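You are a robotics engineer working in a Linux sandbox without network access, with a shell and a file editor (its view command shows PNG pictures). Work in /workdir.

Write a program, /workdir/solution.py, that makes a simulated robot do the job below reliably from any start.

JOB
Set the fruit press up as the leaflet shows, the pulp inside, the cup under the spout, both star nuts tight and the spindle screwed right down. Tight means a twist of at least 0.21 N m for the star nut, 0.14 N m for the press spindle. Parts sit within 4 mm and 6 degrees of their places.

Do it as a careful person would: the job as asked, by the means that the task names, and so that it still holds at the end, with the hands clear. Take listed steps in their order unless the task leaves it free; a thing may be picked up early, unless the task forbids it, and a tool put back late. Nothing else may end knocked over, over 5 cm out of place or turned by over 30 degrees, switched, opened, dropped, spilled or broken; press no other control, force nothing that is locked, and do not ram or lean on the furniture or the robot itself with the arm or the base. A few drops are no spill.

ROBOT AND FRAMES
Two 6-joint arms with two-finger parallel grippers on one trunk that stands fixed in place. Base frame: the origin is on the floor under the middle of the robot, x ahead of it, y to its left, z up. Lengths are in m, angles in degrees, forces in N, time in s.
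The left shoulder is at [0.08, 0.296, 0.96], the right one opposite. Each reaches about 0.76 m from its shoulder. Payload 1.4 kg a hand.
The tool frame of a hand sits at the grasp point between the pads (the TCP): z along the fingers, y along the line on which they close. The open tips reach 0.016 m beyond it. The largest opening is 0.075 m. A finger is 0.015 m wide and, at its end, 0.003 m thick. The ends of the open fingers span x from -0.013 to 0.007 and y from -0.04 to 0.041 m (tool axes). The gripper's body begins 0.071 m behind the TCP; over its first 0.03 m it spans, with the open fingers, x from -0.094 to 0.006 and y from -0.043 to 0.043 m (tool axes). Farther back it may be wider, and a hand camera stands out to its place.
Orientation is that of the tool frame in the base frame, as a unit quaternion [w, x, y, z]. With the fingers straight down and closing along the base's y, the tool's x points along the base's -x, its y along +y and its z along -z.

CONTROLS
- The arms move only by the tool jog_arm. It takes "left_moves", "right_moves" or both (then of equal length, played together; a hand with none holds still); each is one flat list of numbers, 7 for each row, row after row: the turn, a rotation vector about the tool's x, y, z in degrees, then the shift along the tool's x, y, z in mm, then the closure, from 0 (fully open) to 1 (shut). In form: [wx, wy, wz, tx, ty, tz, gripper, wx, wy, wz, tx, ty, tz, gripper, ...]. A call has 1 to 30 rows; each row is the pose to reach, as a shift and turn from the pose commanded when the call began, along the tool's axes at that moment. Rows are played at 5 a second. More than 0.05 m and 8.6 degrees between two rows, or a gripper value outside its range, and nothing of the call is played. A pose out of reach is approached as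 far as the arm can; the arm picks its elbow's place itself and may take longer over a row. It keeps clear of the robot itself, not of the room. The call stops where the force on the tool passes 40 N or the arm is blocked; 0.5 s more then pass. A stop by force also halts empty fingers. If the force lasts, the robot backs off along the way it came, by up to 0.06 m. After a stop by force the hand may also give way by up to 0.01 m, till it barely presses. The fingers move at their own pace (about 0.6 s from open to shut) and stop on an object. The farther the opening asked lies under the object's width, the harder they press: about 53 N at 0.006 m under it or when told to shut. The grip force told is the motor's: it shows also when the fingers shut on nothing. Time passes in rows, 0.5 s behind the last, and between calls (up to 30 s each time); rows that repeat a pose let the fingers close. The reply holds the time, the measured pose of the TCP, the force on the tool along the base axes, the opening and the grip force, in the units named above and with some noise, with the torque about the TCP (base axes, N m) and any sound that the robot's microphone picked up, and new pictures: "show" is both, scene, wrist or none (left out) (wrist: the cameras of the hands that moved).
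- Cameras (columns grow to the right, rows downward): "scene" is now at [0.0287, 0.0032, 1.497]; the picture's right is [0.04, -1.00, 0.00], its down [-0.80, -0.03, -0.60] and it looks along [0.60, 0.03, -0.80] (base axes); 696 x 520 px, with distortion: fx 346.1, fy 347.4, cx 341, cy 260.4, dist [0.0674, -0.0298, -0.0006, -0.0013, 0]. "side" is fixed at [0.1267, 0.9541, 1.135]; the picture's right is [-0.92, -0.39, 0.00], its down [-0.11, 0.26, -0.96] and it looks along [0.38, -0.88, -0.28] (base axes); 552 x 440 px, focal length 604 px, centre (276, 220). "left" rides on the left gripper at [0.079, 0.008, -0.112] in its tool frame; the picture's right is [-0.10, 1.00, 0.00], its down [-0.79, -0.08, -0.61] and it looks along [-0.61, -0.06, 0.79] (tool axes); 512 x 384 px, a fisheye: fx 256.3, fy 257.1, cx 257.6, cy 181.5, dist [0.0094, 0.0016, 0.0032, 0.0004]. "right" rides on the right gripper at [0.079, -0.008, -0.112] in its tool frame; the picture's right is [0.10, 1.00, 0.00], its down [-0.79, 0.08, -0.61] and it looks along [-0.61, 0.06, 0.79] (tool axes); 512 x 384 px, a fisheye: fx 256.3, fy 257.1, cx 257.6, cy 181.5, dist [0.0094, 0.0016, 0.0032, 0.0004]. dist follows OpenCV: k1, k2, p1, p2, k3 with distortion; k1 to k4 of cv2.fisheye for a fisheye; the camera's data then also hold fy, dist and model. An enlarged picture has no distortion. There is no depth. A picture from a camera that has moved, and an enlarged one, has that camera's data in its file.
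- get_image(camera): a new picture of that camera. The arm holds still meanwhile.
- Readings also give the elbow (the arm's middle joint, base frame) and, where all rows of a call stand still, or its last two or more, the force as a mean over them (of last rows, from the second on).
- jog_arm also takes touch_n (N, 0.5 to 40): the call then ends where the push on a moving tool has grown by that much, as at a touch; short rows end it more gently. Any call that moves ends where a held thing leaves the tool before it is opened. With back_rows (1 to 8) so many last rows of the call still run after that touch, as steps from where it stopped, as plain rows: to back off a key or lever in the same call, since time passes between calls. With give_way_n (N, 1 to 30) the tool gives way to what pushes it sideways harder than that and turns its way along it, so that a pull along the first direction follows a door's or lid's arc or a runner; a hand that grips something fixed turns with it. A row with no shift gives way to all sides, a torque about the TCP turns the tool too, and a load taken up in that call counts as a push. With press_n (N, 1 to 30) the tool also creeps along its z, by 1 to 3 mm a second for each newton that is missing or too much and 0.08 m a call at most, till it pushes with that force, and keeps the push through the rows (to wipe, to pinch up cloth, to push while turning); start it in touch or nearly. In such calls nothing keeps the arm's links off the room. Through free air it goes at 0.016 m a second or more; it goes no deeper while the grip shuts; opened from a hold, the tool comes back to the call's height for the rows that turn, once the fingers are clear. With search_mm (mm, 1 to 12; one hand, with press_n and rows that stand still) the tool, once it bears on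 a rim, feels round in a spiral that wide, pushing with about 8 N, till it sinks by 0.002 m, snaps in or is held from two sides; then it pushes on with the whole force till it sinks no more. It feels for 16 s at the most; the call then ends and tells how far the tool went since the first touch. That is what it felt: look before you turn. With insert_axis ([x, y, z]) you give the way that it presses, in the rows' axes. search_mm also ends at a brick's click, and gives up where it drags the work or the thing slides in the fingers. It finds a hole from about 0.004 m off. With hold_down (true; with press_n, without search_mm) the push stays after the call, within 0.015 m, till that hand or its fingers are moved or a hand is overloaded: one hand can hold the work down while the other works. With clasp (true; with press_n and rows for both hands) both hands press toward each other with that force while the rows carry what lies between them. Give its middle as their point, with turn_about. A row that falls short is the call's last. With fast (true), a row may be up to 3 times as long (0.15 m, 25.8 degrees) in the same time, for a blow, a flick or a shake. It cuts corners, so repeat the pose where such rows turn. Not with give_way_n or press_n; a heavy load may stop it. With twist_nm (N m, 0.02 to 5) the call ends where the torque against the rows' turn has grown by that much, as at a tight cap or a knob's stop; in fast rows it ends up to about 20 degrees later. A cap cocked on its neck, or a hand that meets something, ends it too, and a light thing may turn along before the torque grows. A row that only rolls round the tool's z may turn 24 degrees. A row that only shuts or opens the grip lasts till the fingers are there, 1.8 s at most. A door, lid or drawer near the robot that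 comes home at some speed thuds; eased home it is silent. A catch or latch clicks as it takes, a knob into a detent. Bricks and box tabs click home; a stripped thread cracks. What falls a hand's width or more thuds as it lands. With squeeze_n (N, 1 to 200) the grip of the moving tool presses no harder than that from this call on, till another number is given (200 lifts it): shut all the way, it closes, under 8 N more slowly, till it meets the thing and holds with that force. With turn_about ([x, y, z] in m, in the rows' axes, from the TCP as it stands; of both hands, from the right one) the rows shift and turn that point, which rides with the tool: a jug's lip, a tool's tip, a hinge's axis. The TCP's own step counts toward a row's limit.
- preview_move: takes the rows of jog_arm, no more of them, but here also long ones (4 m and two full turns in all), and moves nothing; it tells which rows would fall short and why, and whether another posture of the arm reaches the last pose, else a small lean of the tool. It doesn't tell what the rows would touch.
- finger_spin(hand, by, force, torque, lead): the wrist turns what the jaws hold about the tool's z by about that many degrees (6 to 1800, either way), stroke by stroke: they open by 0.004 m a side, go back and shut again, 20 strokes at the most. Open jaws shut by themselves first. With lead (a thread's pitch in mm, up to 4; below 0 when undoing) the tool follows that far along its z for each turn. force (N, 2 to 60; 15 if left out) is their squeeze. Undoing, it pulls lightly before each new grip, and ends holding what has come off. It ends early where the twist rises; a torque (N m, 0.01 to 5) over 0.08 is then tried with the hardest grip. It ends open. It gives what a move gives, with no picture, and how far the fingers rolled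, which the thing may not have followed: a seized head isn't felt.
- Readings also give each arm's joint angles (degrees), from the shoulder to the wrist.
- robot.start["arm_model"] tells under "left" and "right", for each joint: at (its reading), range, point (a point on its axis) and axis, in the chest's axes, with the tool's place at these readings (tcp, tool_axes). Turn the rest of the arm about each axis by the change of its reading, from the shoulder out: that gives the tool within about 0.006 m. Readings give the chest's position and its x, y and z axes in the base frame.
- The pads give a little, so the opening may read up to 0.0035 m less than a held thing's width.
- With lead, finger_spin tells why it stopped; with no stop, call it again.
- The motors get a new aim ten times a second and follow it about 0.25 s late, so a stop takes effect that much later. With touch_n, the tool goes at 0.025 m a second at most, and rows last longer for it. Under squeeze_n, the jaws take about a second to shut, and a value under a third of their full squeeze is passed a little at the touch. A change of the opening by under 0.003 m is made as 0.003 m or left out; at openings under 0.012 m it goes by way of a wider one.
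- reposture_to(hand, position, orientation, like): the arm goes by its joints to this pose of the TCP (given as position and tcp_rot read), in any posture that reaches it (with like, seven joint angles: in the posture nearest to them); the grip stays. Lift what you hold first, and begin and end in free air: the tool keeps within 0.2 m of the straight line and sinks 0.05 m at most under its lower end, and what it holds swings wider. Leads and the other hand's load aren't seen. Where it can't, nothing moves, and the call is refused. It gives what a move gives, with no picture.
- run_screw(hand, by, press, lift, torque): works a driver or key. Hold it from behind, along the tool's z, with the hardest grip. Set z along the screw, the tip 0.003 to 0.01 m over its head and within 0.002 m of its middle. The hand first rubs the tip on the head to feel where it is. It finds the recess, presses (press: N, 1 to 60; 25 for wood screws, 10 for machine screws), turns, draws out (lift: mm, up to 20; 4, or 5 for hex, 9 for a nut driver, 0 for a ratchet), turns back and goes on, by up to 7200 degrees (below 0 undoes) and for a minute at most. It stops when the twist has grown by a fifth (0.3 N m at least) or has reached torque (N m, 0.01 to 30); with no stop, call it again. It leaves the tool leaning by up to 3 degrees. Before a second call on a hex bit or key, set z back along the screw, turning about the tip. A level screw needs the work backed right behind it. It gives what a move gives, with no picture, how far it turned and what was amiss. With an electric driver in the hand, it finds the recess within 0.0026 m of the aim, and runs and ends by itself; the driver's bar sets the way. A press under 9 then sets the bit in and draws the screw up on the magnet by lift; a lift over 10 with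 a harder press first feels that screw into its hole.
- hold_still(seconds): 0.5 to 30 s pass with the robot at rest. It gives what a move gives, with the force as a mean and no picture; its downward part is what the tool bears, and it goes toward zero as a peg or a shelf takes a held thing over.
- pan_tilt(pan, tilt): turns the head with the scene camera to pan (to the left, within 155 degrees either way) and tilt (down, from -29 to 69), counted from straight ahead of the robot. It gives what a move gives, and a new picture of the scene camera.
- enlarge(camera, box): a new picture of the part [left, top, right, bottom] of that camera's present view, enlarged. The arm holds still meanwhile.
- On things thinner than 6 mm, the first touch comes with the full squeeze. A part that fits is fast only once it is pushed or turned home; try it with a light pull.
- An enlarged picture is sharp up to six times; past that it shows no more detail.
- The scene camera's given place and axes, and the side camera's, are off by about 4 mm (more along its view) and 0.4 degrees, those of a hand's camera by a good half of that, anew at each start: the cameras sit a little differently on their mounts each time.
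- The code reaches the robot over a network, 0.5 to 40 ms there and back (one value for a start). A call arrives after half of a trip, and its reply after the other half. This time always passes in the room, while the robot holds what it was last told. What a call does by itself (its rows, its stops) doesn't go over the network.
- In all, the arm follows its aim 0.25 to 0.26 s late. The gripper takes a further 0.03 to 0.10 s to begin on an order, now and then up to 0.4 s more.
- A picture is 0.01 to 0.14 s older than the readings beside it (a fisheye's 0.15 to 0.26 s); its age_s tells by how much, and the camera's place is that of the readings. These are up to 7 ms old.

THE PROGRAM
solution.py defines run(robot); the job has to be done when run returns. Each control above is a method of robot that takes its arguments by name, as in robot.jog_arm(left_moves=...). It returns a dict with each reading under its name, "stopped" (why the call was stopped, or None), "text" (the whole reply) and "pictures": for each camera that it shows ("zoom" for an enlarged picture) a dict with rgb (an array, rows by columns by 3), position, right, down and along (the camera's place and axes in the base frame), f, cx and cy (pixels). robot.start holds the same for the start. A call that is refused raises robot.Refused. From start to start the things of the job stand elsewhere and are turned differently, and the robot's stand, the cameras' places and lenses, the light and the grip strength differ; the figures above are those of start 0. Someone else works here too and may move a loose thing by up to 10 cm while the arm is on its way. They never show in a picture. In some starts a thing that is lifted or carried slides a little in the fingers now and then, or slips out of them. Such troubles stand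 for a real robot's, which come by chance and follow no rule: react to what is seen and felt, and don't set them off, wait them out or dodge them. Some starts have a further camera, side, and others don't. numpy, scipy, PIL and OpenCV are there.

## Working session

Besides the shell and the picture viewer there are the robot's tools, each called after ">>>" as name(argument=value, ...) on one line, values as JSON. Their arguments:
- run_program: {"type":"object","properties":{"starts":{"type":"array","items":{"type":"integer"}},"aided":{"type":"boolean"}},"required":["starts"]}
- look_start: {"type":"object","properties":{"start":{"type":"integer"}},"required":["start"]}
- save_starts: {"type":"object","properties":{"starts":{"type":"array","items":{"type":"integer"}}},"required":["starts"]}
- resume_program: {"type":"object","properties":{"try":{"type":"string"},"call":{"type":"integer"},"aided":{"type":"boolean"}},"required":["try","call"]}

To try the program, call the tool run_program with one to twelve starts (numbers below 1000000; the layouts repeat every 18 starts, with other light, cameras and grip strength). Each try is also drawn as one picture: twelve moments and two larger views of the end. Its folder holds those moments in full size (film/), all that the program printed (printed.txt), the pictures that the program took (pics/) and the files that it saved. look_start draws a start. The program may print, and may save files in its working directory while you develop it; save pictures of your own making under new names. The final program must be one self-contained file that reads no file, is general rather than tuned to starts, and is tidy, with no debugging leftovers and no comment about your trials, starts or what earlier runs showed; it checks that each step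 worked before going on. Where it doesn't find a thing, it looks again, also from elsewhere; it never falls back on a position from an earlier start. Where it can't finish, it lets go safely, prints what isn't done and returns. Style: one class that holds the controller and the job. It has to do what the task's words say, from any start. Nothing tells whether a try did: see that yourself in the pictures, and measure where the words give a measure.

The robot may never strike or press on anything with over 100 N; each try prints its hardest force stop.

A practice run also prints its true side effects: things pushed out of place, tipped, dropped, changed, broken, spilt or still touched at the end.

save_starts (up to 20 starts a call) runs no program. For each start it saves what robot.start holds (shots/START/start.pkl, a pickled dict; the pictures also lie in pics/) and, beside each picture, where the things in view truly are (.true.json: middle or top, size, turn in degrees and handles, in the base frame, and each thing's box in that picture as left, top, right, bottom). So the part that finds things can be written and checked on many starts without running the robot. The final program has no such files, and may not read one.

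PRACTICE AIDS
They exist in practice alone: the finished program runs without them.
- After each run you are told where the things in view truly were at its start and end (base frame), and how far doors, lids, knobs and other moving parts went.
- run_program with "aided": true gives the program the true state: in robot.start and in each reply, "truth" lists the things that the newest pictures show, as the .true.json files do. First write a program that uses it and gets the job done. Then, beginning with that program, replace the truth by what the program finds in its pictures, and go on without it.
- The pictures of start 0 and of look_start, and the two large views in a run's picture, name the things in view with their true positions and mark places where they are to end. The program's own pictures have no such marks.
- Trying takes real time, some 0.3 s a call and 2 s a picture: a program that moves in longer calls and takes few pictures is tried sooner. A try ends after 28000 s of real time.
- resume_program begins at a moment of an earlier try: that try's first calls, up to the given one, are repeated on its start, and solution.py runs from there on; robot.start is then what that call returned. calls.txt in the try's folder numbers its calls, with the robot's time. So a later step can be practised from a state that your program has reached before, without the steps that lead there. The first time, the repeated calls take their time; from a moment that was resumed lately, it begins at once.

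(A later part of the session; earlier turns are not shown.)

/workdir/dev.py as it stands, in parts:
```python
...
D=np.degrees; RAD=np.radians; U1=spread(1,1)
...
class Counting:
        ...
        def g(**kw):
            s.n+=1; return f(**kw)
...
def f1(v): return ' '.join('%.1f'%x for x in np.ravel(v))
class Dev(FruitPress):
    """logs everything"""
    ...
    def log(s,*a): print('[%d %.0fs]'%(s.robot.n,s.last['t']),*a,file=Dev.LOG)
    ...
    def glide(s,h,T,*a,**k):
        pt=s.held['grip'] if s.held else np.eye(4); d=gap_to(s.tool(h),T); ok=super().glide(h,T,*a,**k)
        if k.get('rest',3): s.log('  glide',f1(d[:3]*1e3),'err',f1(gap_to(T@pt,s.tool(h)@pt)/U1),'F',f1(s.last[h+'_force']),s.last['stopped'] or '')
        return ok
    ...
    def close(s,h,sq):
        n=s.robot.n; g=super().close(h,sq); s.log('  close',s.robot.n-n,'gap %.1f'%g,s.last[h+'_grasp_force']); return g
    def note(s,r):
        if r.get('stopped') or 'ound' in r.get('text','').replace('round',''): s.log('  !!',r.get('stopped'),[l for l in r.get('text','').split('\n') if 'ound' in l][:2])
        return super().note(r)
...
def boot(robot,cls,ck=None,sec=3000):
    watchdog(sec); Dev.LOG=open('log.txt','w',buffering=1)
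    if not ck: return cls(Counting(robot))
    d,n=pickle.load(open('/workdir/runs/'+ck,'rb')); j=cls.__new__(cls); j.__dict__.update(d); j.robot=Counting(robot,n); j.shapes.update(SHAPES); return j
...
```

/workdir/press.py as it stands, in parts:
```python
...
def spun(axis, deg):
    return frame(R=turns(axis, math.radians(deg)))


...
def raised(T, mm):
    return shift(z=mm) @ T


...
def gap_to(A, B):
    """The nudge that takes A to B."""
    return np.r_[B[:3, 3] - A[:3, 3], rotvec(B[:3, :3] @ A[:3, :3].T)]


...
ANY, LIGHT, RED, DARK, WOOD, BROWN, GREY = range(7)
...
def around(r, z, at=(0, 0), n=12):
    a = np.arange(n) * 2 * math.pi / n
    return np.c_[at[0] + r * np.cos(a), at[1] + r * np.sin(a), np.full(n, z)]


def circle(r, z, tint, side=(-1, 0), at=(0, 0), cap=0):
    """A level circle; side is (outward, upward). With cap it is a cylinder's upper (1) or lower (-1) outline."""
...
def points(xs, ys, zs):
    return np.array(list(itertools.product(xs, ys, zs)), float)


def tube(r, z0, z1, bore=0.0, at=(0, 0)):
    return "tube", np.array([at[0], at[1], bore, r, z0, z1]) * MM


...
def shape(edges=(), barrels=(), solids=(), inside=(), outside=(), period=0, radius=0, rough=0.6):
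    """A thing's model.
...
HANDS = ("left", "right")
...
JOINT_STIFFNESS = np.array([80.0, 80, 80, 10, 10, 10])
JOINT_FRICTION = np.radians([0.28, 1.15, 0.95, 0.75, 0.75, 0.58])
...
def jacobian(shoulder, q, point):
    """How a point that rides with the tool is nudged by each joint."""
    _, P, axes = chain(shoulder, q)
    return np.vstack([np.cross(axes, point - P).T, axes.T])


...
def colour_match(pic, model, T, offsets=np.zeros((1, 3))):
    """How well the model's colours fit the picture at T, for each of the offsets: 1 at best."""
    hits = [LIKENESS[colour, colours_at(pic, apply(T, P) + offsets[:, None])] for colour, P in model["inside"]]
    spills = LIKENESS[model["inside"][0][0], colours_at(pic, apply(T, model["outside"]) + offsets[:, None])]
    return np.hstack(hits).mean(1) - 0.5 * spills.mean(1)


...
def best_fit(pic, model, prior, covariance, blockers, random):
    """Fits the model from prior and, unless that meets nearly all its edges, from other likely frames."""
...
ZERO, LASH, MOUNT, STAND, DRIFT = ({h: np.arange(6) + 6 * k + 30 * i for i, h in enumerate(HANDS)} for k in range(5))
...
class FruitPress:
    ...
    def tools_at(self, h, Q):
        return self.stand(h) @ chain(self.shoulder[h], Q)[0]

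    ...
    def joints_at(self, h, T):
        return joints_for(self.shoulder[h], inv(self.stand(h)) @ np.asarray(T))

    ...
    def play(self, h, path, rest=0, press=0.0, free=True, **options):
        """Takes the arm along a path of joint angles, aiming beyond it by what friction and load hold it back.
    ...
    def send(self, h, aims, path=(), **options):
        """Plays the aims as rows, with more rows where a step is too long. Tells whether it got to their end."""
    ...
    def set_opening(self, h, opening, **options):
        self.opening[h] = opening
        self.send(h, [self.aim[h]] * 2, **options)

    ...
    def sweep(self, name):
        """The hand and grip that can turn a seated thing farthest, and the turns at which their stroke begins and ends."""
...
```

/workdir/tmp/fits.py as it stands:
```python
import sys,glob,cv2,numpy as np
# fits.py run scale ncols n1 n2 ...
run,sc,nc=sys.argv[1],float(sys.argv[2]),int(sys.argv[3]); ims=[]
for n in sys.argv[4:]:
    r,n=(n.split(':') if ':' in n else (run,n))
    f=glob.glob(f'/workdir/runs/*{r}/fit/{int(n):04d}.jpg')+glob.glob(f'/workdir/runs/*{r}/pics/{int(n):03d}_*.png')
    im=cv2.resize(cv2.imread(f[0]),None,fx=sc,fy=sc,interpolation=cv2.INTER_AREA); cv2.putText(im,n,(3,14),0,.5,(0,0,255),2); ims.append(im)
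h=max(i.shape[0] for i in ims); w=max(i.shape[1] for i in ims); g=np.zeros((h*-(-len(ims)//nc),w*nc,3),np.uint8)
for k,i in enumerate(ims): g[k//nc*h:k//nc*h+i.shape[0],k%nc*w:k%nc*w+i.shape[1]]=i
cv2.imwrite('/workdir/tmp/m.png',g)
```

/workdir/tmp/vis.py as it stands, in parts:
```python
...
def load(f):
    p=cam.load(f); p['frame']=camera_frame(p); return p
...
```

```bash
cd /workdir; for d in runs/019_*; do echo == $d; grep -E "CHOOSE|SITS|FAILED|Error|END|sweep|inspect|!!" $d/log.txt | cut -c1-170; done
```

```text
== runs/019_start3
[34 90s] CHOOSE strainer -> seat right tilt 0 w 7.5 drop 10 via (0, 0, 35) effort 3.9 at 379.9 -381.9
[51 150s] SITS strainer True
[51 150s] CHOOSE parcel -> seat left tilt 24 w 59 drop 0 via (0, 0, 35) effort 0.9 at 500.8 148.2
[70 190s] SITS parcel True
[70 190s] CHOOSE stave5 -> slot5 left tilt 36 w 9 drop 0 via (0, 28, 36) effort 1.3 at 362.3 138.0
[89 253s] SITS stave5 True
[89 253s] CHOOSE stave7 -> slot6 left tilt 24 w 9 drop 0 via (0, 28, 36) effort 1.6 at 368.6 211.3
[111 292s] SITS stave7 True
[111 292s] CHOOSE stave6 -> slot3 left tilt 48 w 24 drop 0 via (0, 0, 100) effort 1.6 at 366.5 175.9
[132 330s] SITS stave6 True
[132 330s] CHOOSE stave0 -> slot4 right tilt 30 w 9 drop 0 via (0, 28, 36) effort 1.5 at 416.5 135.5
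[160 386s] SITS stave0 True
[160 386s] CHOOSE stave8 -> slot7 right tilt 60 w 9 drop 0 via (0, 0, 100) effort 1.2 at 372.1 247.3
[175 419s] SITS stave8 True
[175 419s] CHOOSE stave9 -> slot2 right tilt 60 w 9 drop 0 via (0, 0, 100) effort 1.2 at 372.9 283.1
[193 458s] SITS stave9 True
[193 458s] CHOOSE stave1 -> slot1 left tilt 36 w 9 drop 0 via (0, 28, 36) effort 0.9 at 421.0 173.1
[213 501s] SITS stave1 True
[213 501s] CHOOSE stave4 -> slot8 left tilt 6 w 9 drop 0 via (0, 28, 36) effort 0.9 at 426.5 281.7
[245 566s] SITS stave4 True
[245 566s] CHOOSE stave2 -> slot0 left tilt 24 w 9 drop 0 via (0, 28, 36) effort 0.9 at 422.1 206.7
[274 614s] SITS stave2 True
[274 614s] CHOOSE stave3 -> slot9 left tilt 18 w 9 drop 0 via (0, 28, 36) effort 1.0 at 424.2 242.4
[291 644s] SITS stave3 True
[291 644s] CHOOSE hoop -> seat right tilt 6 w 15.5 drop 0 via (0, 0, 30) effort 0.7 at 546.7 -269.0
[309 681s] SITS hoop True
[309 681s] CHOOSE plate -> seat right tilt 18 w 25.5 drop 0 via (0, 0, 54) effort 0.8 at 379.2 -269.7
[330 716s] SITS plate True
[330 716s] CHOOSE beam -> seat right tilt 18 w 30 drop 0 via (0, 0, 44) effort 1.1 at 276.4 -332.4
[350 752s] SITS beam True
[350 752s] CHOOSE nut0 -> seat right tilt 24 w 29 drop 0 via (0, 0, 25) effort 0.7 at 285.3 98.5
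[373 792s] SITS nut0 True
[373 792s] sweep nut0 right 6 [315.  202.5 135. ]
[430 1036s]   !! stopped in row 3 (right hand): the torque grew by the amount asked; the commanded pose is now the measured one []
[435 1044s] FAILED ost recent call last):
    raise RuntimeError(f"the fingers missed the {name}")
RuntimeError: the fingers missed the nut0
== runs/019_start5
[33 80s] CHOOSE strainer -> seat right tilt 0 w 7.5 drop 10 via (0, 0, 35) effort 3.9 at 414.9 -398.9
[52 143s] SITS strainer True
[52 143s] CHOOSE parcel -> seat left tilt 42 w 59 drop 0 via (0, 0, 35) effort 0.9 at 529.7 62.0
[70 181s] SITS parcel True
[70 181s] CHOOSE stave9 -> slot5 left tilt 42 w 9 drop 0 via (0, 28, 36) effort 1.5 at 325.9 209.0
[88 247s] SITS stave9 True
[88 247s] CHOOSE stave8 -> slot6 left tilt 24 w 9 drop 0 via (0, 28, 36) effort 1.8 at 324.6 174.1
[120 304s] SITS stave8 True
[120 304s] CHOOSE stave7 -> slot2 left tilt 60 w 9 drop 0 via (0, 0, 100) effort 1.3 at 326.5 137.8
[142 349s] SITS stave7 True
[142 349s] CHOOSE stave6 -> slot7 left tilt 60 w 9 drop 0 via (0, 0, 100) effort 1.1 at 327.7 101.5
[160 389s] SITS stave6 True
[160 389s] CHOOSE stave5 -> slot4 right tilt 30 w 9 drop 0 via (0, 28, 36) effort 0.9 at 330.5 65.3
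[178 431s] SITS stave5 True
[178 431s] CHOOSE stave0 -> slot3 right tilt 18 w 9 drop 0 via (0, 28, 36) effort 1.0 at 383.9 65.7
[224 511s] FAILED .save('%02d'%k)
    raise RuntimeError(f"the {name} does not go in")
RuntimeError: the stave0 does not go in
== runs/019_start8
[32 83s] CHOOSE strainer -> seat right tilt 0 w 7.5 drop 10 via (0, 0, 35) effort 4.0 at 431.0 -373.2
[53 148s] SITS strainer True
[53 148s] CHOOSE parcel -> seat left tilt 48 w 59 drop 0 via (0, 0, 35) effort 0.8 at 612.9 99.0
[67 178s] inspect parcel 612.8 98.0 False 
[69 182s] inspect parcel 612.9 99.0 False 
[72 191s] inspect parcel 220.0 0.0 False 
[74 194s] inspect parcel 220.0 150.0 False 
[78 206s] inspect parcel 220.0 -150.0 False 
[81 216s] inspect parcel 220.0 300.0 False 
[84 222s] inspect parcel 220.0 -300.0 False 
[87 231s] inspect parcel 620.0 0.0 True 616.2 98.1 739.0
[87 231s] CHOOSE parcel -> seat left tilt 42 w 59 drop 0 via (0, 0, 35) effort 0.8 at 616.2 98.1
[109 267s] SITS parcel False
[109 267s] CHOOSE stave5 -> slot3 left tilt 42 w 24 drop 0 via (0, 28, 36) effort 1.9 at 382.3 349.8
[130 329s] SITS stave5 True
[130 329s] CHOOSE stave4 -> slot4 right tilt 36 w 9 drop 0 via (0, 28, 36) effort 2.0 at 317.9 212.8
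[152 374s] SITS stave4 False
[152 374s] CHOOSE stave9 -> slot7 right tilt 66 w 9 drop 0 via (0, 0, 100) effort 1.2 at 369.2 206.5
[175 416s] SITS stave9 True
[175 416s] CHOOSE stave3 -> slot2 right tilt 60 w 9 drop 0 via (0, 0, 100) effort 1.1 at 320.5 246.1
[194 453s] SITS stave3 True
[194 453s] CHOOSE stave0 -> slot5 left tilt 36 w 9 drop 0 via (0, 28, 36) effort 1.1 at 330.4 355.2
[215 500s] SITS stave0 True
[215 500s] CHOOSE stave1 -> slot6 left tilt 18 w 9 drop 0 via (0, 28, 36) effort 1.0 at 328.9 320.3
[263 587s] FAILED .save('%02d'%k)
    raise RuntimeError(f"the {name} does not go in")
RuntimeError: the stave1 does not go in
```

```bash
cd /workdir; for d in runs/019_*; do echo $d; ls -l --time-style=full-iso $d/watchdog.txt $d/log.txt $d/film.png | awk '{print $7,$9}'; grep CHECKP $d/log.txt | tail -1; done; tail -22 runs/019_start3/log.txt | cut -c1-170
```

```text
runs/019_start3
00:00:00.000000000 runs/019_start3/film.png
05:29:00.390793132 runs/019_start3/log.txt
05:02:50.558749605 runs/019_start3/watchdog.txt
[350 752s] CHECKPOINT 15 cpu 163
runs/019_start5
00:00:00.000000000 runs/019_start5/film.png
05:13:24.255314342 runs/019_start5/log.txt
05:02:50.542749605 runs/019_start5/watchdog.txt
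[178 431s] CHECKPOINT 07 cpu 127
runs/019_start8
00:00:00.000000000 runs/019_start8/film.png
05:14:31.792509925 runs/019_start8/log.txt
05:02:50.606749607 runs/019_start8/watchdog.txt
[215 500s] CHECKPOINT 07 cpu 151
[434 1043s]   twist 0.04 yaw 33.8 off -15.9 -2.8 19.3 gap 45.3
[435 1044s]   close 1 gap 0.0 41.6
[435 1044s] FAILED ost recent call last):
  File "/workdir/dev.py", line 87, in go_on
    step(); j.done=k+1; j.save('%02d'%k)
    ~~~~^^
  File "/workdir/press.py", line 1727, in <lambda>
    yield name, lambda: self.fit_screw(name, stud)
                        ~~~~~~~~~~~~~~^^^^^^^^^^^^
  File "/workdir/press.py", line 1710, in fit_screw
    self.screw(name)
    ~~~~~~~~~~^^^^^^
  File "/workdir/press.py", line 1625, in screw
    if not free and tighten():
                    ~~~~~~~^^
  File "/workdir/press.py", line 1601, in tighten
    grasp(60)
    ~~~~~^^^^
  File "/workdir/press.py", line 1595, in grasp
    raise RuntimeError(f"the fingers missed the {name}")
RuntimeError: the fingers missed the nut0
```

```bash
cd /workdir && sed -n '/CHOOSE stave0 -> slot3/,$p' runs/019_start5/log.txt | cut -c1-130 | head -60
```

```text
[178 431s] CHOOSE stave0 -> slot3 right tilt 18 w 9 drop 0 via (0, 28, 36) effort 1.0 at 383.9 65.7
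[180 437s]   measure rack 0.71 -0.3 0.9 0.7 0.1 -0.4 -0.1
[182 440s]   glide -0.5 0.7 -31.8 err 0.6 1.6 1.7 0.2 -0.0 -0.2 F 1.9 0.4 2.8 
[183 442s]   settle True 1 0.6 1.6 1.7 0.2 -0.0 -0.2 -> -0.8 -0.5 -0.7 -0.2 0.1 0.5
[184 443s]   close 1 gap 8.2 37.5
[187 453s]   base right True share 0.70 moved 1.1 0.2 -0.0 -0.0 -0.1 -0.1 | base 0.4 -0.1 -0.0 0.0
[187 453s]   measure stave0 0.83 0.6 0.1 -1.5 0.5 -1.0 0.9
[189 457s]   glide -0.7 0.4 -7.2 err -1.4 -0.4 -0.4 0.0 0.2 -0.2 F 2.0 -1.0 3.3 
[190 457s]   base right True share 0.69 moved -1.1 -0.3 -0.7 -0.1 0.0 0.0 | base -0.3 -0.0 0.5 -0.0
[190 457s]   measure stave0 0.43 0.0 -0.4 0.2 -0.4 0.1 0.0
[190 457s]   measure stave0 0.82 0.0 -1.0 0.1 -2.7 1.4 1.1
[194 464s]   settle True 4 -0.3 -1.3 -0.6 -2.6 1.5 0.9 -> -0.3 -0.3 -0.0 -0.2 2.3 -0.4
[195 466s]   glide -2.9 0.1 -9.2 err -1.4 -1.1 5.8 0.0 0.1 -0.2 F 8.8 2.4 3.9 
[196 467s]   glide 1.2 1.0 3.2 err -0.7 -0.2 -0.7 0.0 0.1 -0.1 F -7.4 -3.2 -2.2 
[197 467s]   base right True share 0.69 moved 0.0 0.4 0.2 0.0 0.0 0.0 | base 0.1 0.1 0.0 0.0
[197 467s]   measure stave0 0.87 -0.3 0.3 0.2 0.0 0.1 -0.0
[199 471s]   settle True 2 -1.0 -0.3 -0.8 0.0 0.2 -0.2 -> -0.4 -0.4 -0.4 -0.1 0.1 0.6
[200 472s]   glide 0.3 0.3 -8.6 err 1.2 0.1 2.2 0.0 -0.2 -0.2 F 0.4 -0.3 4.4 
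[201 475s]   glide -1.0 -0.0 -13.5 err 1.4 0.1 3.9 0.0 -0.4 0.7 F 1.1 0.1 4.5 
[202 476s]   glide -0.9 0.0 16.5 err -1.2 -0.5 -1.1 -0.0 0.1 0.1 F -0.4 -0.5 -4.4 
[203 476s]   base right True share 0.70 moved 0.3 0.2 0.2 0.0 -0.0 -0.0 | base 0.2 0.1 -0.1 0.0
[203 476s]   measure stave0 0.83 0.1 -0.0 -0.0 0.0 -0.0 -0.0
[205 480s]   settle True 2 -1.4 -0.7 -1.2 -0.0 0.1 0.0 -> -0.7 -0.6 -0.9 -0.1 -0.1 0.5
[206 482s]   glide 0.8 0.5 -8.1 err 1.2 -0.7 2.4 -0.0 -0.3 -0.3 F 0.3 -0.7 3.0 
[207 484s]   glide -0.7 0.6 -13.7 err 1.4 0.2 5.8 0.1 -0.4 0.4 F 0.8 -0.6 4.4 
[208 486s]   glide -0.9 -0.0 14.5 err 1.0 -0.1 -0.8 -0.1 -0.0 0.1 F 0.4 -1.5 -3.8 
[209 486s]   base right True share 0.73 moved 0.1 0.2 0.2 0.0 0.0 0.0 | base 0.1 0.1 -0.0 0.0
[209 486s]   measure stave0 0.84 0.0 0.2 0.2 0.1 0.0 -0.0
[214 494s]   settle True 5 0.9 -0.1 -0.8 -0.0 -0.0 0.1 -> 0.2 1.1 -0.6 0.3 0.3 -1.3
[215 495s]   glide -0.5 -0.8 -8.4 err 1.0 0.5 1.6 0.1 -0.2 0.4 F 0.9 -0.3 3.4 
[216 497s]   glide -0.8 -0.3 -12.9 err 1.7 -0.2 7.0 0.1 -0.4 0.1 F 3.1 0.3 7.4 
[217 499s]   glide -1.0 0.3 13.4 err -0.1 0.1 1.1 0.1 -0.2 -0.1 F -0.3 -1.4 -3.6 
[218 499s]   base right True share 0.70 moved 0.2 0.1 0.1 0.0 0.0 -0.0 | base 0.1 0.0 -0.0 0.0
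[218 499s]   measure stave0 0.87 0.0 -0.2 -0.1 -0.1 -0.0 -0.0
[219 502s]   glide 0.6 0.3 -9.9 err 1.5 0.2 2.3 0.0 -0.3 0.1 F 0.3 0.4 3.8 
[220 504s]   glide -1.0 -0.1 -13.6 err 1.5 -0.1 9.4 0.0 -0.5 0.0 F 2.0 -0.3 8.1 
[224 511s]   base scene True share 0.83 moved -0.2 -0.8 -0.1 -0.0 -0.0 -0.0 | base -0.4 -0.7 -0.1 -0.0
[224 511s] FAILED .save('%02d'%k)
    ~~~~^^
  File "/workdir/press.py", line 1723, in <lambda>
    yield "stave", lambda: self.fit_stave(slot)
                           ~~~~~~~~~~~~~~^^^^^^
  File "/workdir/press.py", line 1706, in fit_stave
    self.fit(min(options)[1] if options else next(iter(self.racked)), slot)
    ~~~~~~~~^^^^^^^^^^^^^^^^^^^^^^^^^^^^^^^^^^^^^^^^^^^^^^^^^^^^^^^^^^^^^^^
  File "/workdir/press.py", line 1695, in fit
    if self.move(name, target):
       ~~~~~~~~~^^^^^^^^^^^^^^
  File "/workdir/press.py", line 1684, in move
    T = self.lower(stop)
  File "/workdir/press.py", line 1510, in lower
    raise RuntimeError(f"the {name} does not go in")
RuntimeError: the stave0 does not go in
```

```bash
cd /workdir && sed -n '/CHOOSE nut0/,/FAILED/p' runs/019_start3/log.txt | cut -c1-150; sed -n '/CHOOSE parcel/,/CHOOSE stave5/p' runs/019_start8/log.txt | grep measure; grep -h "measure parcel" runs/019_start[35]/log.txt
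```

```text
[350 752s] CHOOSE nut0 -> seat right tilt 24 w 29 drop 0 via (0, 0, 25) effort 0.7 at 285.3 98.5
[353 760s]   measure nut0 0.63 -0.2 0.9 1.8 0.1 -0.0 0.0
[355 764s]   glide 0.2 0.9 -32.2 err -1.6 2.0 1.1 0.6 0.5 0.3 F 0.2 1.0 3.7 
[358 768s]   settle True 3 -1.7 2.1 1.2 0.6 0.5 0.3 -> -0.5 -0.9 1.0 -0.2 0.0 -0.1
[359 770s]   close 1 gap 28.2 32.3
[362 777s]   base right True share 0.55 moved -0.0 -0.6 -0.4 -0.0 -0.0 -0.0 | base -0.0 -0.2 0.0 -0.0
[362 777s]   measure nut0 0.59 1.5 0.6 0.4 -1.0 3.9 -0.0
[363 779s]   glide -4.5 0.8 -19.2 err 0.0 0.5 2.6 0.1 -0.2 0.1 F 7.8 2.5 2.4 
[364 779s]   base right True share 0.56 moved -0.1 -0.5 -0.5 -0.0 0.0 -0.0 | base -0.0 -0.1 0.0 -0.0
[364 779s]   measure nut0 0.59 0.2 0.1 -0.0 -0.1 0.2 0.0
[369 787s]   settle True 5 0.3 1.0 2.9 0.0 0.0 0.1 -> 0.7 0.5 1.0 -0.6 0.0 1.6
[370 789s]   glide -0.8 -0.5 -10.0 err 0.2 0.6 1.6 0.1 -0.1 0.5 F 7.4 3.8 3.9 
[373 792s]   base right True share 0.56 moved 0.0 -0.0 -0.2 -0.0 -0.0 0.0 | base 0.0 -0.0 -0.0 0.0
[373 792s]   measure nut0 0.63 0.4 0.3 0.3 -0.0 0.1 -0.0
[373 792s] SITS nut0 True
[373 792s] sweep nut0 right 6 [315.  202.5 135. ]
[375 796s]   base right True share 0.69 moved -0.4 0.2 -0.2 0.0 -0.0 -0.0 | base -0.2 0.0 -0.0 -0.0
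[375 796s]   measure nut0 0.54 -0.1 0.2 0.5 -0.0 -0.0 -0.0
[375 796s]   screw seen 191.52420029373417 counted 191.0
[378 804s]   close 1 gap 28.5 15.2
[382 824s]   close 1 gap 28.5 16.2
[386 841s]   close 1 gap 28.5 16.3
[390 858s]   base right True share 0.63 moved -0.7 -0.8 -0.2 -0.0 0.0 0.0 | base -0.3 -0.3 -0.0 0.0
[390 858s]   measure nut0 0.61 0.1 0.2 0.0 -0.1 0.1 -0.0
[390 858s]   screw seen 189.21236778079987 counted 189.1
[391 861s]   close 1 gap 28.5 16.4
[395 879s]   close 1 gap 28.5 15.2
[399 898s]   close 1 gap 28.5 15.5
[403 917s]   close 1 gap 28.5 16.1
[407 934s]   base right True share 0.65 moved -0.2 -0.4 -0.1 -0.0 0.0 0.0 | base -0.1 -0.1 0.0 0.0
[407 934s]   measure nut0 0.63 0.3 0.3 0.0 -0.1 0.1 -0.0
[407 934s]   screw seen 186.71732399717033 counted 186.7
[408 937s]   close 1 gap 28.5 15.5
[412 956s]   close 1 gap 28.5 16.2
[416 976s]   close 1 gap 28.5 17.0
[420 996s]   close 1 gap 28.5 16.0
[424 1014s]   base right True share 0.66 moved -0.4 -0.2 -0.1 -0.0 0.0 0.0 | base -0.1 -0.1 0.0 0.0
[424 1014s]   measure nut0 0.67 0.3 0.3 -0.0 -0.2 0.2 -0.0
[424 1014s]   screw seen 184.20154225809583 counted 184.2
[425 1017s]   close 1 gap 28.5 15.3
[429 1036s]   close 1 gap 28.5 15.4
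[430 1036s]   !! stopped in row 3 (right hand): the torque grew by the amount asked; the commanded pose is now the measured one []
[434 1043s]   twist 0.04 yaw 33.8 off -15.9 -2.8 19.3 gap 45.3
[435 1044s]   close 1 gap 0.0 41.6
[435 1044s] FAILED ost recent call last):
[57 162s]   measure parcel 0.45 3.6 0.3 0.8 0.0 0.0 0.0
[89 234s]   measure parcel 0.54 0.4 2.7 -0.0 -0.0 0.0 0.0
[100 254s]   measure parcel 0.40 0.9 -0.1 1.4 0.0 0.2 0.0
[100 254s]   measure parcel 0.41 0.4 -0.1 1.4 0.1 1.3 0.0
[102 256s]   measure parcel 0.25 0.4 0.0 0.5 0.0 -0.1 0.0
[102 256s]   measure parcel 0.39 0.0 -0.2 1.5 0.1 1.5 -0.0
[109 267s]   measure parcel 0.24 0.1 1.0 2.7 -0.4 -0.2 0.0
[55 164s]   measure parcel 0.83 0.4 0.4 -0.8 0.0 0.0 0.0
[62 179s]   measure parcel 0.47 1.2 -2.2 1.8 -1.0 -0.6 0.0
[62 179s]   measure parcel 0.54 0.7 -1.3 3.3 1.0 0.4 -0.0
[64 182s]   measure parcel 0.54 -0.1 0.1 -0.0 0.1 0.0 -0.0
[70 190s]   measure parcel 0.96 -1.1 0.3 -1.5 -0.3 -0.5 0.0
[56 158s]   measure parcel 0.56 0.3 2.4 0.2 0.0 0.0 0.0
[62 170s]   measure parcel 0.51 -0.3 0.1 0.4 0.0 0.6 0.0
[64 172s]   measure parcel 0.49 -0.1 -0.1 0.0 -0.0 0.1 -0.0
[64 172s]   measure parcel 0.49 -1.8 -0.0 0.3 0.3 2.4 -0.0
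[70 181s]   measure parcel 0.48 -0.2 0.2 1.7 -0.0 -0.3 0.0
```

```bash
cd /workdir && ls runs/019_start8/fit | grep parcel; ls runs/019_start3/fit | grep -E "nut0"
```

```text
0057_parcel.pkl
0089_parcel.pkl
0100_parcel.pkl
0102_parcel.pkl
0109_parcel.pkl
0353_nut0.pkl
0362_nut0.pkl
0364_nut0.pkl
0373_nut0.pkl
0375_nut0.pkl
0390_nut0.pkl
0407_nut0.pkl
0424_nut0.pkl
```

```bash
cd /workdir && python3 tmp/fits.py 019_start8 0.62 4 57 89 100 109 019_start3:55 019_start3:64 019_start5:64 019_start5:70 019_start3:424 019_start3:436 019_start3:309 019_start3:330 2>&1 | tail -1; ls runs/019_start3/pics | tail -3
```

```text
IndexError: list index out of range
471_zoom.png
484_zoom.json
484_zoom.png
```

```bash
cd /workdir && sed -i "s#    f=glob.glob.*#    f=sorted(glob.glob(f'/workdir/runs/*{r}/pics/*.png'),key=lambda p:int(p.split('/')[-1].split('_')[0]))[int(n):] if int(n)<0 else glob.glob(f'/workdir/runs/*{r}/fit/{int(n):04d}.jpg')#" tmp/fits.py && python3 tmp/fits.py 019_start8 0.62 4 57 89 100 109 019_start3:55 019_start3:64 019_start5:64 019_start5:70 019_start3:424 019_start3:-1 019_start3:309 019_start3:330
```

```text
(no output)
```

View /workdir/tmp/m.png

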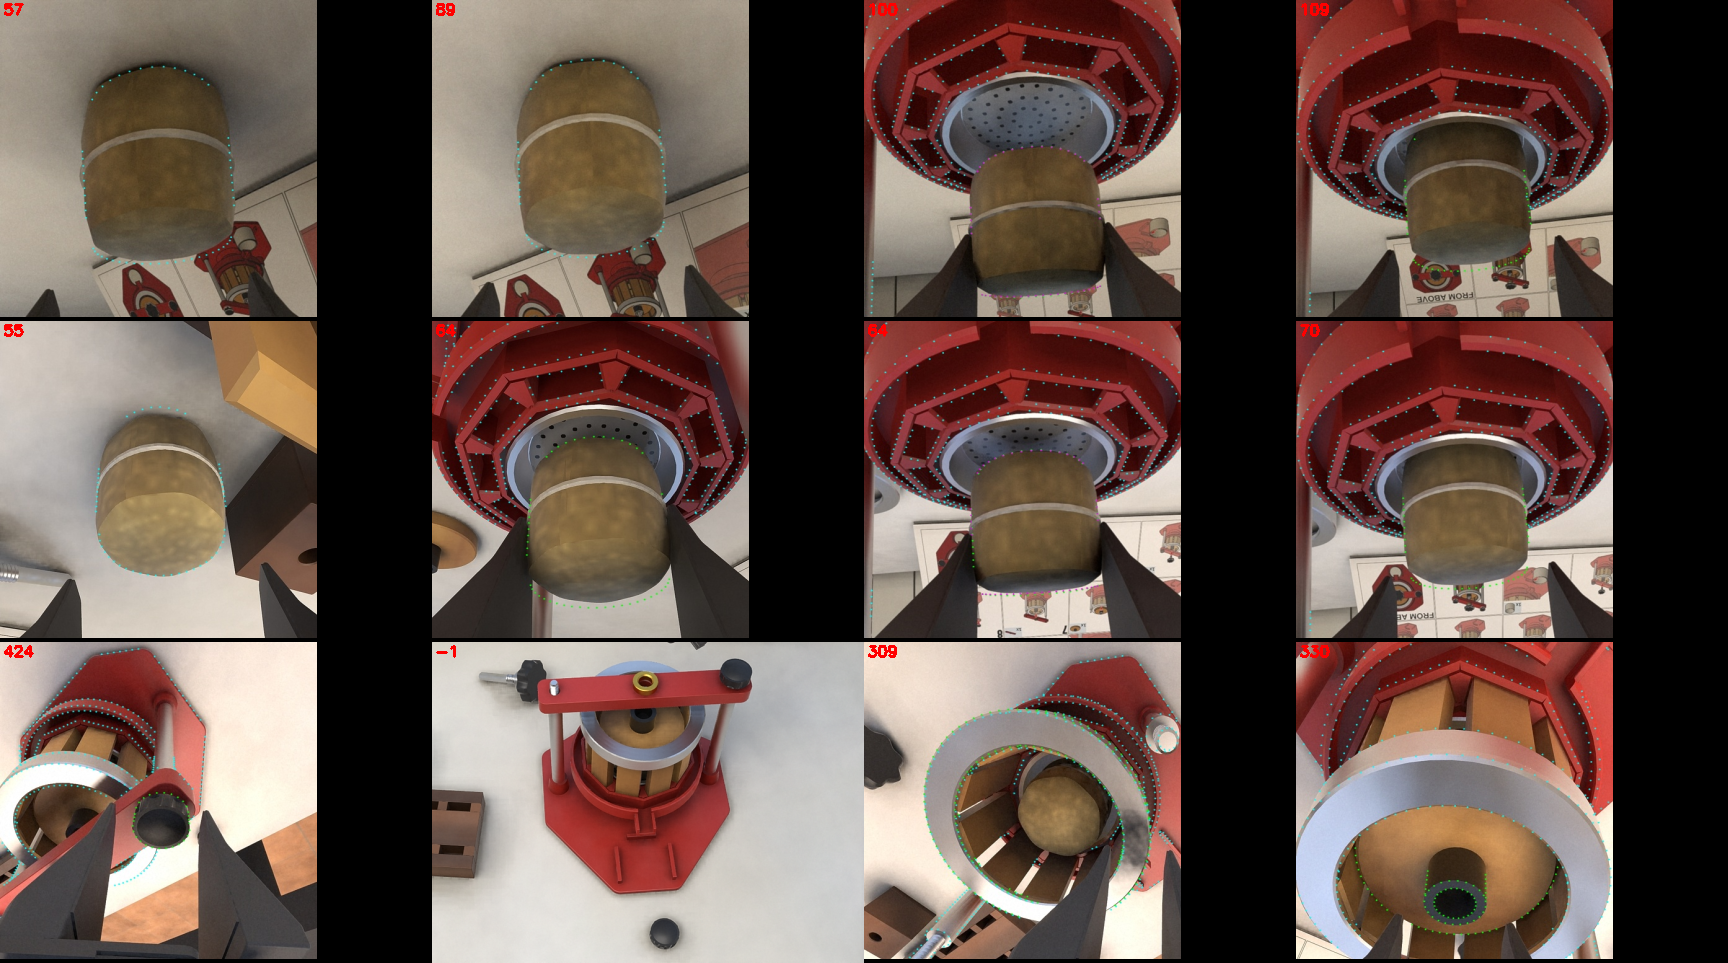

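```bash
cd /workdir
cat > solution.py <<'E'
import sys; sys.path.insert(0,'/workdir')
from dev import *
def run(robot):
    j=boot(robot,Dev,'018_start4/ck/tight.pkl',1200); h='left'; n='nut0'; j.doubtful=set()
    h,g,(first,entry,last)=j.sweep(n)
    def T(y): return j.place[n]@spun(2,y)@g['pose']
    def est():
        r=j.last; J=jacobian(j.shoulder[h],j.q[h],j.read[h][:3,3]); return j.q[h]-J.T@np.r_[r[h+'_force'],r[h+'_ft_torque']]/JOINT_STIFFNESS
    def show(tag): j.log(tag,'q',D(j.q[h]),'est',D(est()),'aim',D(j.aim[h]),'F',j.last[h+'_force'],j.last[h+'_ft_torque'],j.last['stopped'] or '')
    def probe():
        a=j.aim[h]; qs=[]
        for s in (1,-1):
            d=s*RAD([1,2,-2,2,2,2]); j.send(h,[a+d]*3+[a+d*.7,a+d*.4]+[a]*3); qs.append(j.q[h]); show('  probe')
        j.log('TRUE aim',D(np.mean(qs,0)+j.lag[h][:,0]),'mine',D(a)); j.aim[h]=np.mean(qs,0)+j.lag[h][:,0]
    Dev.find_aim=lambda s,h: (setattr(s,'aim',dict(s.aim,**{h:s.q[h]})))
    j.lag={k:np.stack([np.radians([0, -0.25, -0.15, 0, 0, 0]), JOINT_FRICTION], 1) for k in HANDS}
    show('start'); probe(); probe()
    j.play(h,j.joints_at(h,[raised(T(entry-y),22) for y in range(7,60,7)]),3,touch_n=0.5); show('touch stop'); j.note(robot.hold_still(seconds=.6)); show('held'); probe()
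    j.glide(h,raised(T(entry),22))
    for rep in range(2):
        j.glide(h,T(entry),6); j.close(h,18); j.play(h,j.joints_at(h,[T(entry-y) for y in range(7,60,7)]),1,free=False,twist_nm=.1); show('twist stop')
        j.note(robot.hold_still(seconds=.6)); show('held'); j.set_opening(h,45); show('open'); j.note(robot.hold_still(seconds=.6)); show('held')
        j.send(h,[j.joints_at(h,raised(j.tools_at(h,j.aim[h]+j.cal[ZERO[h]]),22))-j.cal[ZERO[h]]]*3); probe(); j.glide(h,raised(T(entry),22))
E
```

```text
(no output)
```

>>> resume_program(try="018_start4", call=173)

```text
start 4: the program ran to its end; ended at 528 s after 29 calls; force stops 0; side effects: none; picture: runs/020_start4/film.png
truly, at the start (base frame, m): press base middle [0.378, 0.113, 0.838], turned -91.0 degrees; oak stave middle [0.314, 0.413, 0.791], turned -97.0 degrees; oak stave middle [0.309, 0.377, 0.791], turned -97.0 degrees; oak stave middle [0.305, 0.341, 0.791], turned -97.0 degrees; oak stave middle [0.301, 0.306, 0.791], turned -97.0 degrees; oak stave middle [0.296, 0.27, 0.791], turned -97.0 degrees; oak stave middle [0.365, 0.406, 0.791], turned -97.0 degrees; oak stave middle [0.361, 0.371, 0.791], turned -97.0 degrees; oak stave middle [0.357, 0.335, 0.791], turned -97.0 degrees; oak stave middle [0.352, 0.299, 0.791], turned -97.0 degrees; oak stave middle [0.348, 0.264, 0.791], turned -97.0 degrees; strainer dish middle [0.33, -0.325, 0.749], turned -179.0 degrees; apple pulp parcel middle [0.552, 0.138, 0.767], turned -56.0 degrees; top hoop middle [0.522, -0.142, 0.748], turned -75.0 degrees; pressing plate middle [0.35, -0.091, 0.757], turned -106.0 degrees; cross beam middle [0.235, -0.151, 0.752], turned -91.0 degrees
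truly, at the end (base frame, m): press base middle [0.378, 0.113, 0.838], turned -91.0 degrees; oak stave middle [0.314, 0.413, 0.791], turned -97.0 degrees; oak stave middle [0.309, 0.377, 0.791], turned -97.0 degrees; oak stave middle [0.305, 0.341, 0.791], turned -97.0 degrees; oak stave middle [0.301, 0.306, 0.791], turned -97.0 degrees; oak stave middle [0.296, 0.27, 0.791], turned -97.0 degrees; oak stave middle [0.365, 0.406, 0.791], turned -97.0 degrees; oak stave middle [0.361, 0.371, 0.791], turned -97.0 degrees; oak stave middle [0.357, 0.335, 0.791], turned -97.0 degrees; oak stave middle [0.352, 0.299, 0.791], turned -97.0 degrees; oak stave middle [0.348, 0.264, 0.791], turned -97.0 degrees; strainer dish middle [0.328, -0.326, 0.749], turned 179.0 degrees; apple pulp parcel middle [0.408, 0.111, 0.819], turned -178.0 degrees; top hoop middle [0.522, -0.142, 0.748], turned -75.0 degrees; pressing plate middle [0.35, -0.091, 0.757], turned -106.0 degrees; cross beam middle [0.407, 0.113, 0.92], turned -91.0 degrees
```

```bash
cd /workdir; cut -c1-250 runs/020_start4/log.txt | sed 's/  */ /g'
```

```text
[173 480s] sweep nut0 left 12 [232.5 142.5 52.5]
[173 480s] start q [-39.39 37.11 56.01 73.28 1.29 -0.65] est [-39.22 35.74 53.33 55.67 1.87 0.13] aim [-39.01 38.42 54.82 74.07 0.07 3.19] F [-10.3, 7.3, -5.1] [-0.02, -0.07, 0.11] 
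[174 482s] probe q [-38.75 38.7 54.57 74.8 1.35 0.52] est [-38.59 38.91 54.99 77.59 1.2 -0.22] aim [-39.01 38.42 54.82 74.07 0.07 3.19] F [1.5, -1.5, 0.8] [0.09, -0.03, -0.12] 
[175 484s] probe q [-39.37 37.9 55.98 72.9 -0.09 -0.47] est [-39.18 37.84 55.81 72. 1.12 0.18] aim [-39.01 38.42 54.82 74.07 0.07 3.19] F [-1.3, 0.1, -0.5] [-0.15, -0.02, 0.06] 
[175 484s] TRUE aim [-39.06 38.05 55.12 73.85 0.63 0.02] mine [-39.01 38.42 54.82 74.07 0.07 3.19]
[176 486s] probe q [-38.72 39.12 53.69 75.08 1.51 0.68] est [-39.03 39.99 55.24 84.94 -0. -0.09] aim [-39.06 38.05 55.12 73.85 0.63 0.02] F [6.4, -3.6, 3.2] [0.1, 0.01, -0.06] 
[177 488s] probe q [-39.25 38.25 55.51 73.55 -0.31 -0.37] est [-39.12 37.37 53.81 62.61 0.68 0.21] aim [-39.06 38.05 55.12 73.85 0.63 0.02] F [-6.6, 4.7, -3.3] [-0.14, -0.01, 0.06] 
[177 488s] TRUE aim [-38.98 38.44 54.45 74.31 0.6 0.15] mine [-39.06 38.05 55.12 73.85 0.63 0.02]
[178 488s] !! stopped in row 2 (left hand): the force on the tool changed by as much as was asked; the commanded pose now lies on the row's line, as far along as the tool got []
[178 490s] touch stop q [-39.34 38.11 55.75 73.46 -0.11 1.16] est [-39.56 37.91 55.58 73.03 -0.83 0.44] aim [-39.34 38.11 55.75 73.46 -0.11 1.16] F [0.3, 0.9, -0.7] [-0.01, -0.01, -0.09] stopped in row 2 (left hand): the force on th
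[178 491s] held q [-39.35 38.14 55.7 73.49 -0.06 0.76] est [-39.24 38.22 55.83 74.31 0.1 0.21] aim [-39.34 38.11 55.75 73.46 -0.11 1.16] F [0.4, -0.5, 0.3] [0.02, 0.0, -0.1] 
[179 493s] probe q [-38.96 38.7 55.29 73.86 0.34 0.57] est [-39.07 39.77 57.08 84.54 -0.55 -0.02] aim [-39.34 38.11 55.75 73.46 -0.11 1.16] F [6.5, -4.6, 3.9] [0.13, 0.03, -0.06] 
[180 495s] probe q [-39.63 37.73 56.66 72.83 -0.84 -0.45] est [-39.44 36.5 54.59 60.42 0.06 0.23] aim [-39.34 38.11 55.75 73.46 -0.11 1.16] F [-7.4, 5.2, -4.4] [-0.1, -0.02, 0.08] 
[180 495s] TRUE aim [-39.29 37.96 55.83 73.35 -0.25 0.06] mine [-39.34 38.11 55.75 73.46 -0.11 1.16]
[181 496s] glide 4.9 6.4 7.6 err -1.4 -0.0 -0.9 0.0 0.3 -0.3 F -0.1 0.5 -4.1 
[182 498s] glide 1.4 0.0 -21.1 err 1.3 -0.2 1.3 0.2 -0.2 0.0 F 7.4 -6.4 3.9 
[183 501s] close 1 gap 29.2 14.4
[184 501s] !! stopped in row 4 (left hand): the torque grew by the amount asked; the commanded pose is now the measured one []
[184 502s] twist stop q [-39.74 36.63 61.64 68.32 0.84 6.88] est [-39.8 36.62 61.63 68.27 0.75 5.19] aim [-39.74 36.63 61.64 68.32 0.84 6.88] F [0.6, 0.6, 0.0] [-0.03, 0.06, -0.28] stopped in row 4 (left hand): the torque grew b
[184 503s] held q [-39.72 36.69 61.56 68.38 1.08 5.78] est [-39.54 36.87 61.77 69.26 2.02 4.46] aim [-39.74 36.63 61.64 68.32 0.84 6.88] F [0.5, -0.4, 0.6] [-0.08, 0.08, -0.26] 
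[185 504s] open q [-39.74 36.61 61.69 68.32 1.14 4.38] est [-39.73 36.51 61.33 65.64 1.12 4. ] aim [-39.74 36.63 61.64 68.32 0.84 6.88] F [-1.4, 1.3, -0.3] [0.0, 0.0, -0.07] 
[185 505s] held q [-39.74 36.61 61.69 68.32 1.14 4.38] est [-39.62 36.03 61.17 66.82 1.49 4.14] aim [-39.74 36.63 61.64 68.32 0.84 6.88] F [-0.9, 0.4, -1.9] [0.01, 0.0, -0.06] 
[187 508s] probe q [-39.28 38.3 54.15 75.12 2.17 4.9 ] est [-39.44 38.93 55.22 81.69 1.03 4.38] aim [-39.7 37.54 55.11 73.95 0.83 6.92] F [4.2, -2.6, 2.4] [0.11, 0.0, -0.02] 
[188 510s] probe q [-39.9 37.01 56.48 73.06 0.65 3.69] est [-39.73 35.55 54.35 61.39 1.96 4.23] aim [-39.7 37.54 55.11 73.95 0.83 6.92] F [-6.9, 4.9, -5.3] [-0.14, 0.0, 0.01] 
[188 510s] TRUE aim [-39.59 37.36 55.28 73.99 1.38 4.2 ] mine [-39.7 37.54 55.11 73.95 0.83 6.92]
[189 512s] glide 1.9 2.0 1.9 err 0.7 -1.3 1.5 -0.1 -0.3 -0.2 F -8.9 7.2 -4.9 
[190 514s] glide -0.7 1.3 -23.5 err 0.4 -1.1 -1.5 -0.2 0.0 0.1 F 8.7 -9.2 3.2 
[191 516s] close 1 gap 29.2 14.2
[192 516s] !! stopped in row 3 (left hand): the torque grew by the amount asked; the commanded pose is now the measured one []
[192 517s] twist stop q [-39.55 36.55 62.2 68. 0.67 5.75] est [-39.44 36.44 62.11 67.72 1.1 4.38] aim [-39.55 36.55 62.2 68. 0.67 5.75] F [0.1, 0.2, -0.3] [-0.02, 0.06, -0.25] stopped in row 3 (left hand): the torque grew 
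[192 518s] held q [-39.59 36.54 62.25 67.94 1.05 4.63] est [-39.6 36.19 61.91 66.67 1.16 3.42] aim [-39.55 36.55 62.2 68. 0.67 5.75] F [-0.3, 0.9, -1.1] [-0.03, 0.04, -0.21] 
[193 520s] open q [-39.44 36.59 62.18 68.01 0.87 3.88] est [-39.14 36.73 62.26 67.93 1.48 3.63] aim [-39.55 36.55 62.2 68. 0.67 5.75] F [-0.5, -0.6, 0.5] [0.04, -0.01, -0.07] 
[193 521s] held q [-39.44 36.59 62.15 68.03 0.87 3.88] est [-39.26 36.51 62.06 67.56 1.28 3.64] aim [-39.55 36.55 62.2 68. 0.67 5.75] F [-0.4, -0.2, -0.2] [0.03, 0.02, -0.06] 
[195 524s] probe q [-39.18 38.19 54.62 74.71 2.07 3.75] est [-39.54 38.2 54.84 76.58 0.28 3.09] aim [-39.52 37.39 55.79 73.58 0.66 5.79] F [2.0, 0.0, 0.2] [0.12, -0.03, -0.03] 
[196 526s] probe q [-39.67 37.26 56.23 73. 0.51 2.77] est [-39.4 36.04 54.28 61.48 1.89 3.47] aim [-39.52 37.39 55.79 73.58 0.66 5.79] F [-7.0, 4.5, -4.4] [-0.1, 0.0, 0.04] 
[196 526s] TRUE aim [-39.38 37.38 55.46 73.83 1.24 3.19] mine [-39.52 37.39 55.79 73.58 0.66 5.79]
[197 528s] glide 0.5 2.2 2.5 err -1.0 -1.3 0.6 -0.2 0.0 -0.2 F -9.2 8.7 -4.3 
```

```bash
cd /workdir && sed -n '391,399p;254,275p' runs/019_start3/calls.txt | tr '\n' ';'; echo; cat > tmp/t.py <<'E'
import sys,glob; sys.path.insert(0,'/workdir')
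from dev import *
def mk(t,rough,r0=26,r1=27.3,R=29.3,h=54): return shape([circle(r1,h,t,cap=1),circle(r0,0,t,cap=-1)],[(0,0,R,14,44,t)],[tube(29.5,0,54)],[(WOOD, points([0], [0], [54, 42]), around(23, 52), around(23, 4))], [around(50, 27)],0,62,rough)
rng=np.random.default_rng(0)
for f in sorted(glob.glob('/workdir/runs/01[49]_*/fit/*_parcel.pkl')):
    pic,tag,model,(prior,cov),T,bl=pickle.load(open(f,'rb')); out=f[14:-11]
    for m in (mk(WOOD,2),mk(ANY,2),mk(ANY,3),mk(ANY,3,25.5,26.5,29.3,53)):
        T2,sh,_=best_fit(pic,m,prior,cov,bl,rng); out+=' | %.2f %s'%(sh,f1(gap_to(prior,T2)[:3]*1e3))
    print(out,'col %.2f'%colour_match(pic,m,T2)[0])
E
timeout 300 python3 tmp/t.py
```

```text
254 585.4 s jog_arm;255 586.9 s jog_arm;256 586.9 s enlarge;257 588.8 s jog_arm;258 590.3 s jog_arm;259 591.9 s jog_arm;260 593.4 s jog_arm;261 594.9 s jog_arm;262 596.9 s jog_arm;263 598.4 s jog_arm;264 598.4 s enlarge;265 600.3 s jog_arm;266 601.8 s jog_arm;267 603.3 s jog_arm;268 604.9 s jog_arm;269 606.4 s jog_arm;270 608.3 s jog_arm;271 610.2 s jog_arm;272 611.4 s jog_arm;273 613.7 s jog_arm;274 613.7 s enlarge;275 619.9 s jog_arm;391 860.7 s jog_arm;392 869.1 s jog_arm;393 870.2 s jog_arm;394 876.5 s jog_arm;395 878.6 s jog_arm;396 888.0 s jog_arm;397 889.1 s jog_arm;398 895.4 s jog_arm;399 897.5 s jog_arm;
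014_start4/fit/0044 | 0.76 2.4 1.0 -1.4 | 0.98 2.8 1.0 -1.6 | 0.96 2.8 1.0 -1.5 | 0.96 1.9 0.7 0.3 col 0.52
014_start4/fit/0050 | 0.26 0.0 -0.4 -0.2 | 0.77 -1.1 -3.5 2.3 | 0.80 -1.0 -3.0 2.2 | 0.98 -1.0 -3.1 3.5 col 0.30
014_start4/fit/0052 | 0.32 0.1 -0.1 -0.0 | 0.50 0.0 -0.4 0.4 | 0.56 -0.0 -0.4 0.5 | 0.57 0.1 -0.2 0.2 col 0.18
014_start4/fit/0058 | 0.68 0.3 0.2 -4.5 | 0.93 0.7 -0.0 -4.8 | 1.00 0.6 0.2 -4.6 | 1.00 0.7 0.4 -3.0 col 0.36
019_start3/fit/0055 | 0.83 0.4 0.4 -0.8 | 0.91 2.2 1.0 -1.8 | 0.96 2.2 1.1 -1.7 | 1.00 1.1 0.8 0.4 col 0.57
019_start3/fit/0062 | 0.54 0.7 -1.3 3.3 | 0.88 2.1 -4.2 -1.1 | 0.90 2.0 -3.8 -0.9 | 1.00 1.9 -3.8 0.5 col 0.67
019_start3/fit/0064 | 0.54 -0.1 0.1 -0.0 | 0.58 -0.2 0.2 -0.1 | 0.56 -0.2 0.3 -0.3 | 0.89 -0.4 0.4 -0.7 col 0.53
019_start3/fit/0070 | 0.96 -1.1 0.3 -1.5 | 0.98 -1.0 0.4 -1.3 | 1.00 -1.0 0.6 -1.2 | 0.98 -1.1 0.6 0.5 col 0.65
019_start5/fit/0056 | 0.56 0.3 2.4 0.2 | 0.95 0.6 2.1 -2.3 | 0.98 0.8 1.9 -2.3 | 0.98 -0.1 2.8 -0.8 col 0.53
019_start5/fit/0062 | 0.51 -0.3 0.1 0.4 | 0.89 -0.5 0.1 -0.3 | 0.91 -0.4 0.1 -0.4 | 0.98 -0.1 0.2 -0.2 col 0.28
019_start5/fit/0064 | 0.48 -1.6 -0.1 0.2 | 0.87 -2.1 0.1 -0.1 | 0.96 -1.5 0.1 -0.4 | 1.00 -0.6 0.1 -0.3 col 0.31
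019_start5/fit/0070 | 0.48 -0.2 0.2 1.7 | 0.98 -0.5 0.0 -0.8 | 1.00 -0.4 -0.1 -0.9 | 1.00 -0.5 -0.0 0.4 col 0.45
019_start8/fit/0057 | 0.45 3.6 0.3 0.8 | 0.95 3.6 0.5 -0.9 | 1.00 3.5 0.6 -0.9 | 1.00 2.4 1.9 0.6 col 0.45
019_start8/fit/0089 | 0.53 0.4 2.7 -0.0 | 1.00 0.4 2.6 -1.4 | 1.00 0.3 2.7 -1.3 | 1.00 -0.9 3.6 0.2 col 0.58
019_start8/fit/0100 | 0.41 0.4 -0.1 1.4 | 0.88 4.7 -0.3 -0.7 | 0.96 2.9 -0.2 -0.1 | 1.00 1.3 -0.1 1.0 col 0.18
019_start8/fit/0102 | 0.39 0.0 -0.2 1.5 | 0.96 -1.1 -0.3 0.3 | 0.93 1.4 -0.3 0.4 | 1.00 0.8 -0.2 1.1 col 0.18
019_start8/fit/0109 | 0.24 0.1 1.0 2.7 | 0.95 -0.5 1.1 -0.7 | 0.98 -0.5 1.1 -0.7 | 1.00 -0.4 1.2 0.5 col 0.36
```

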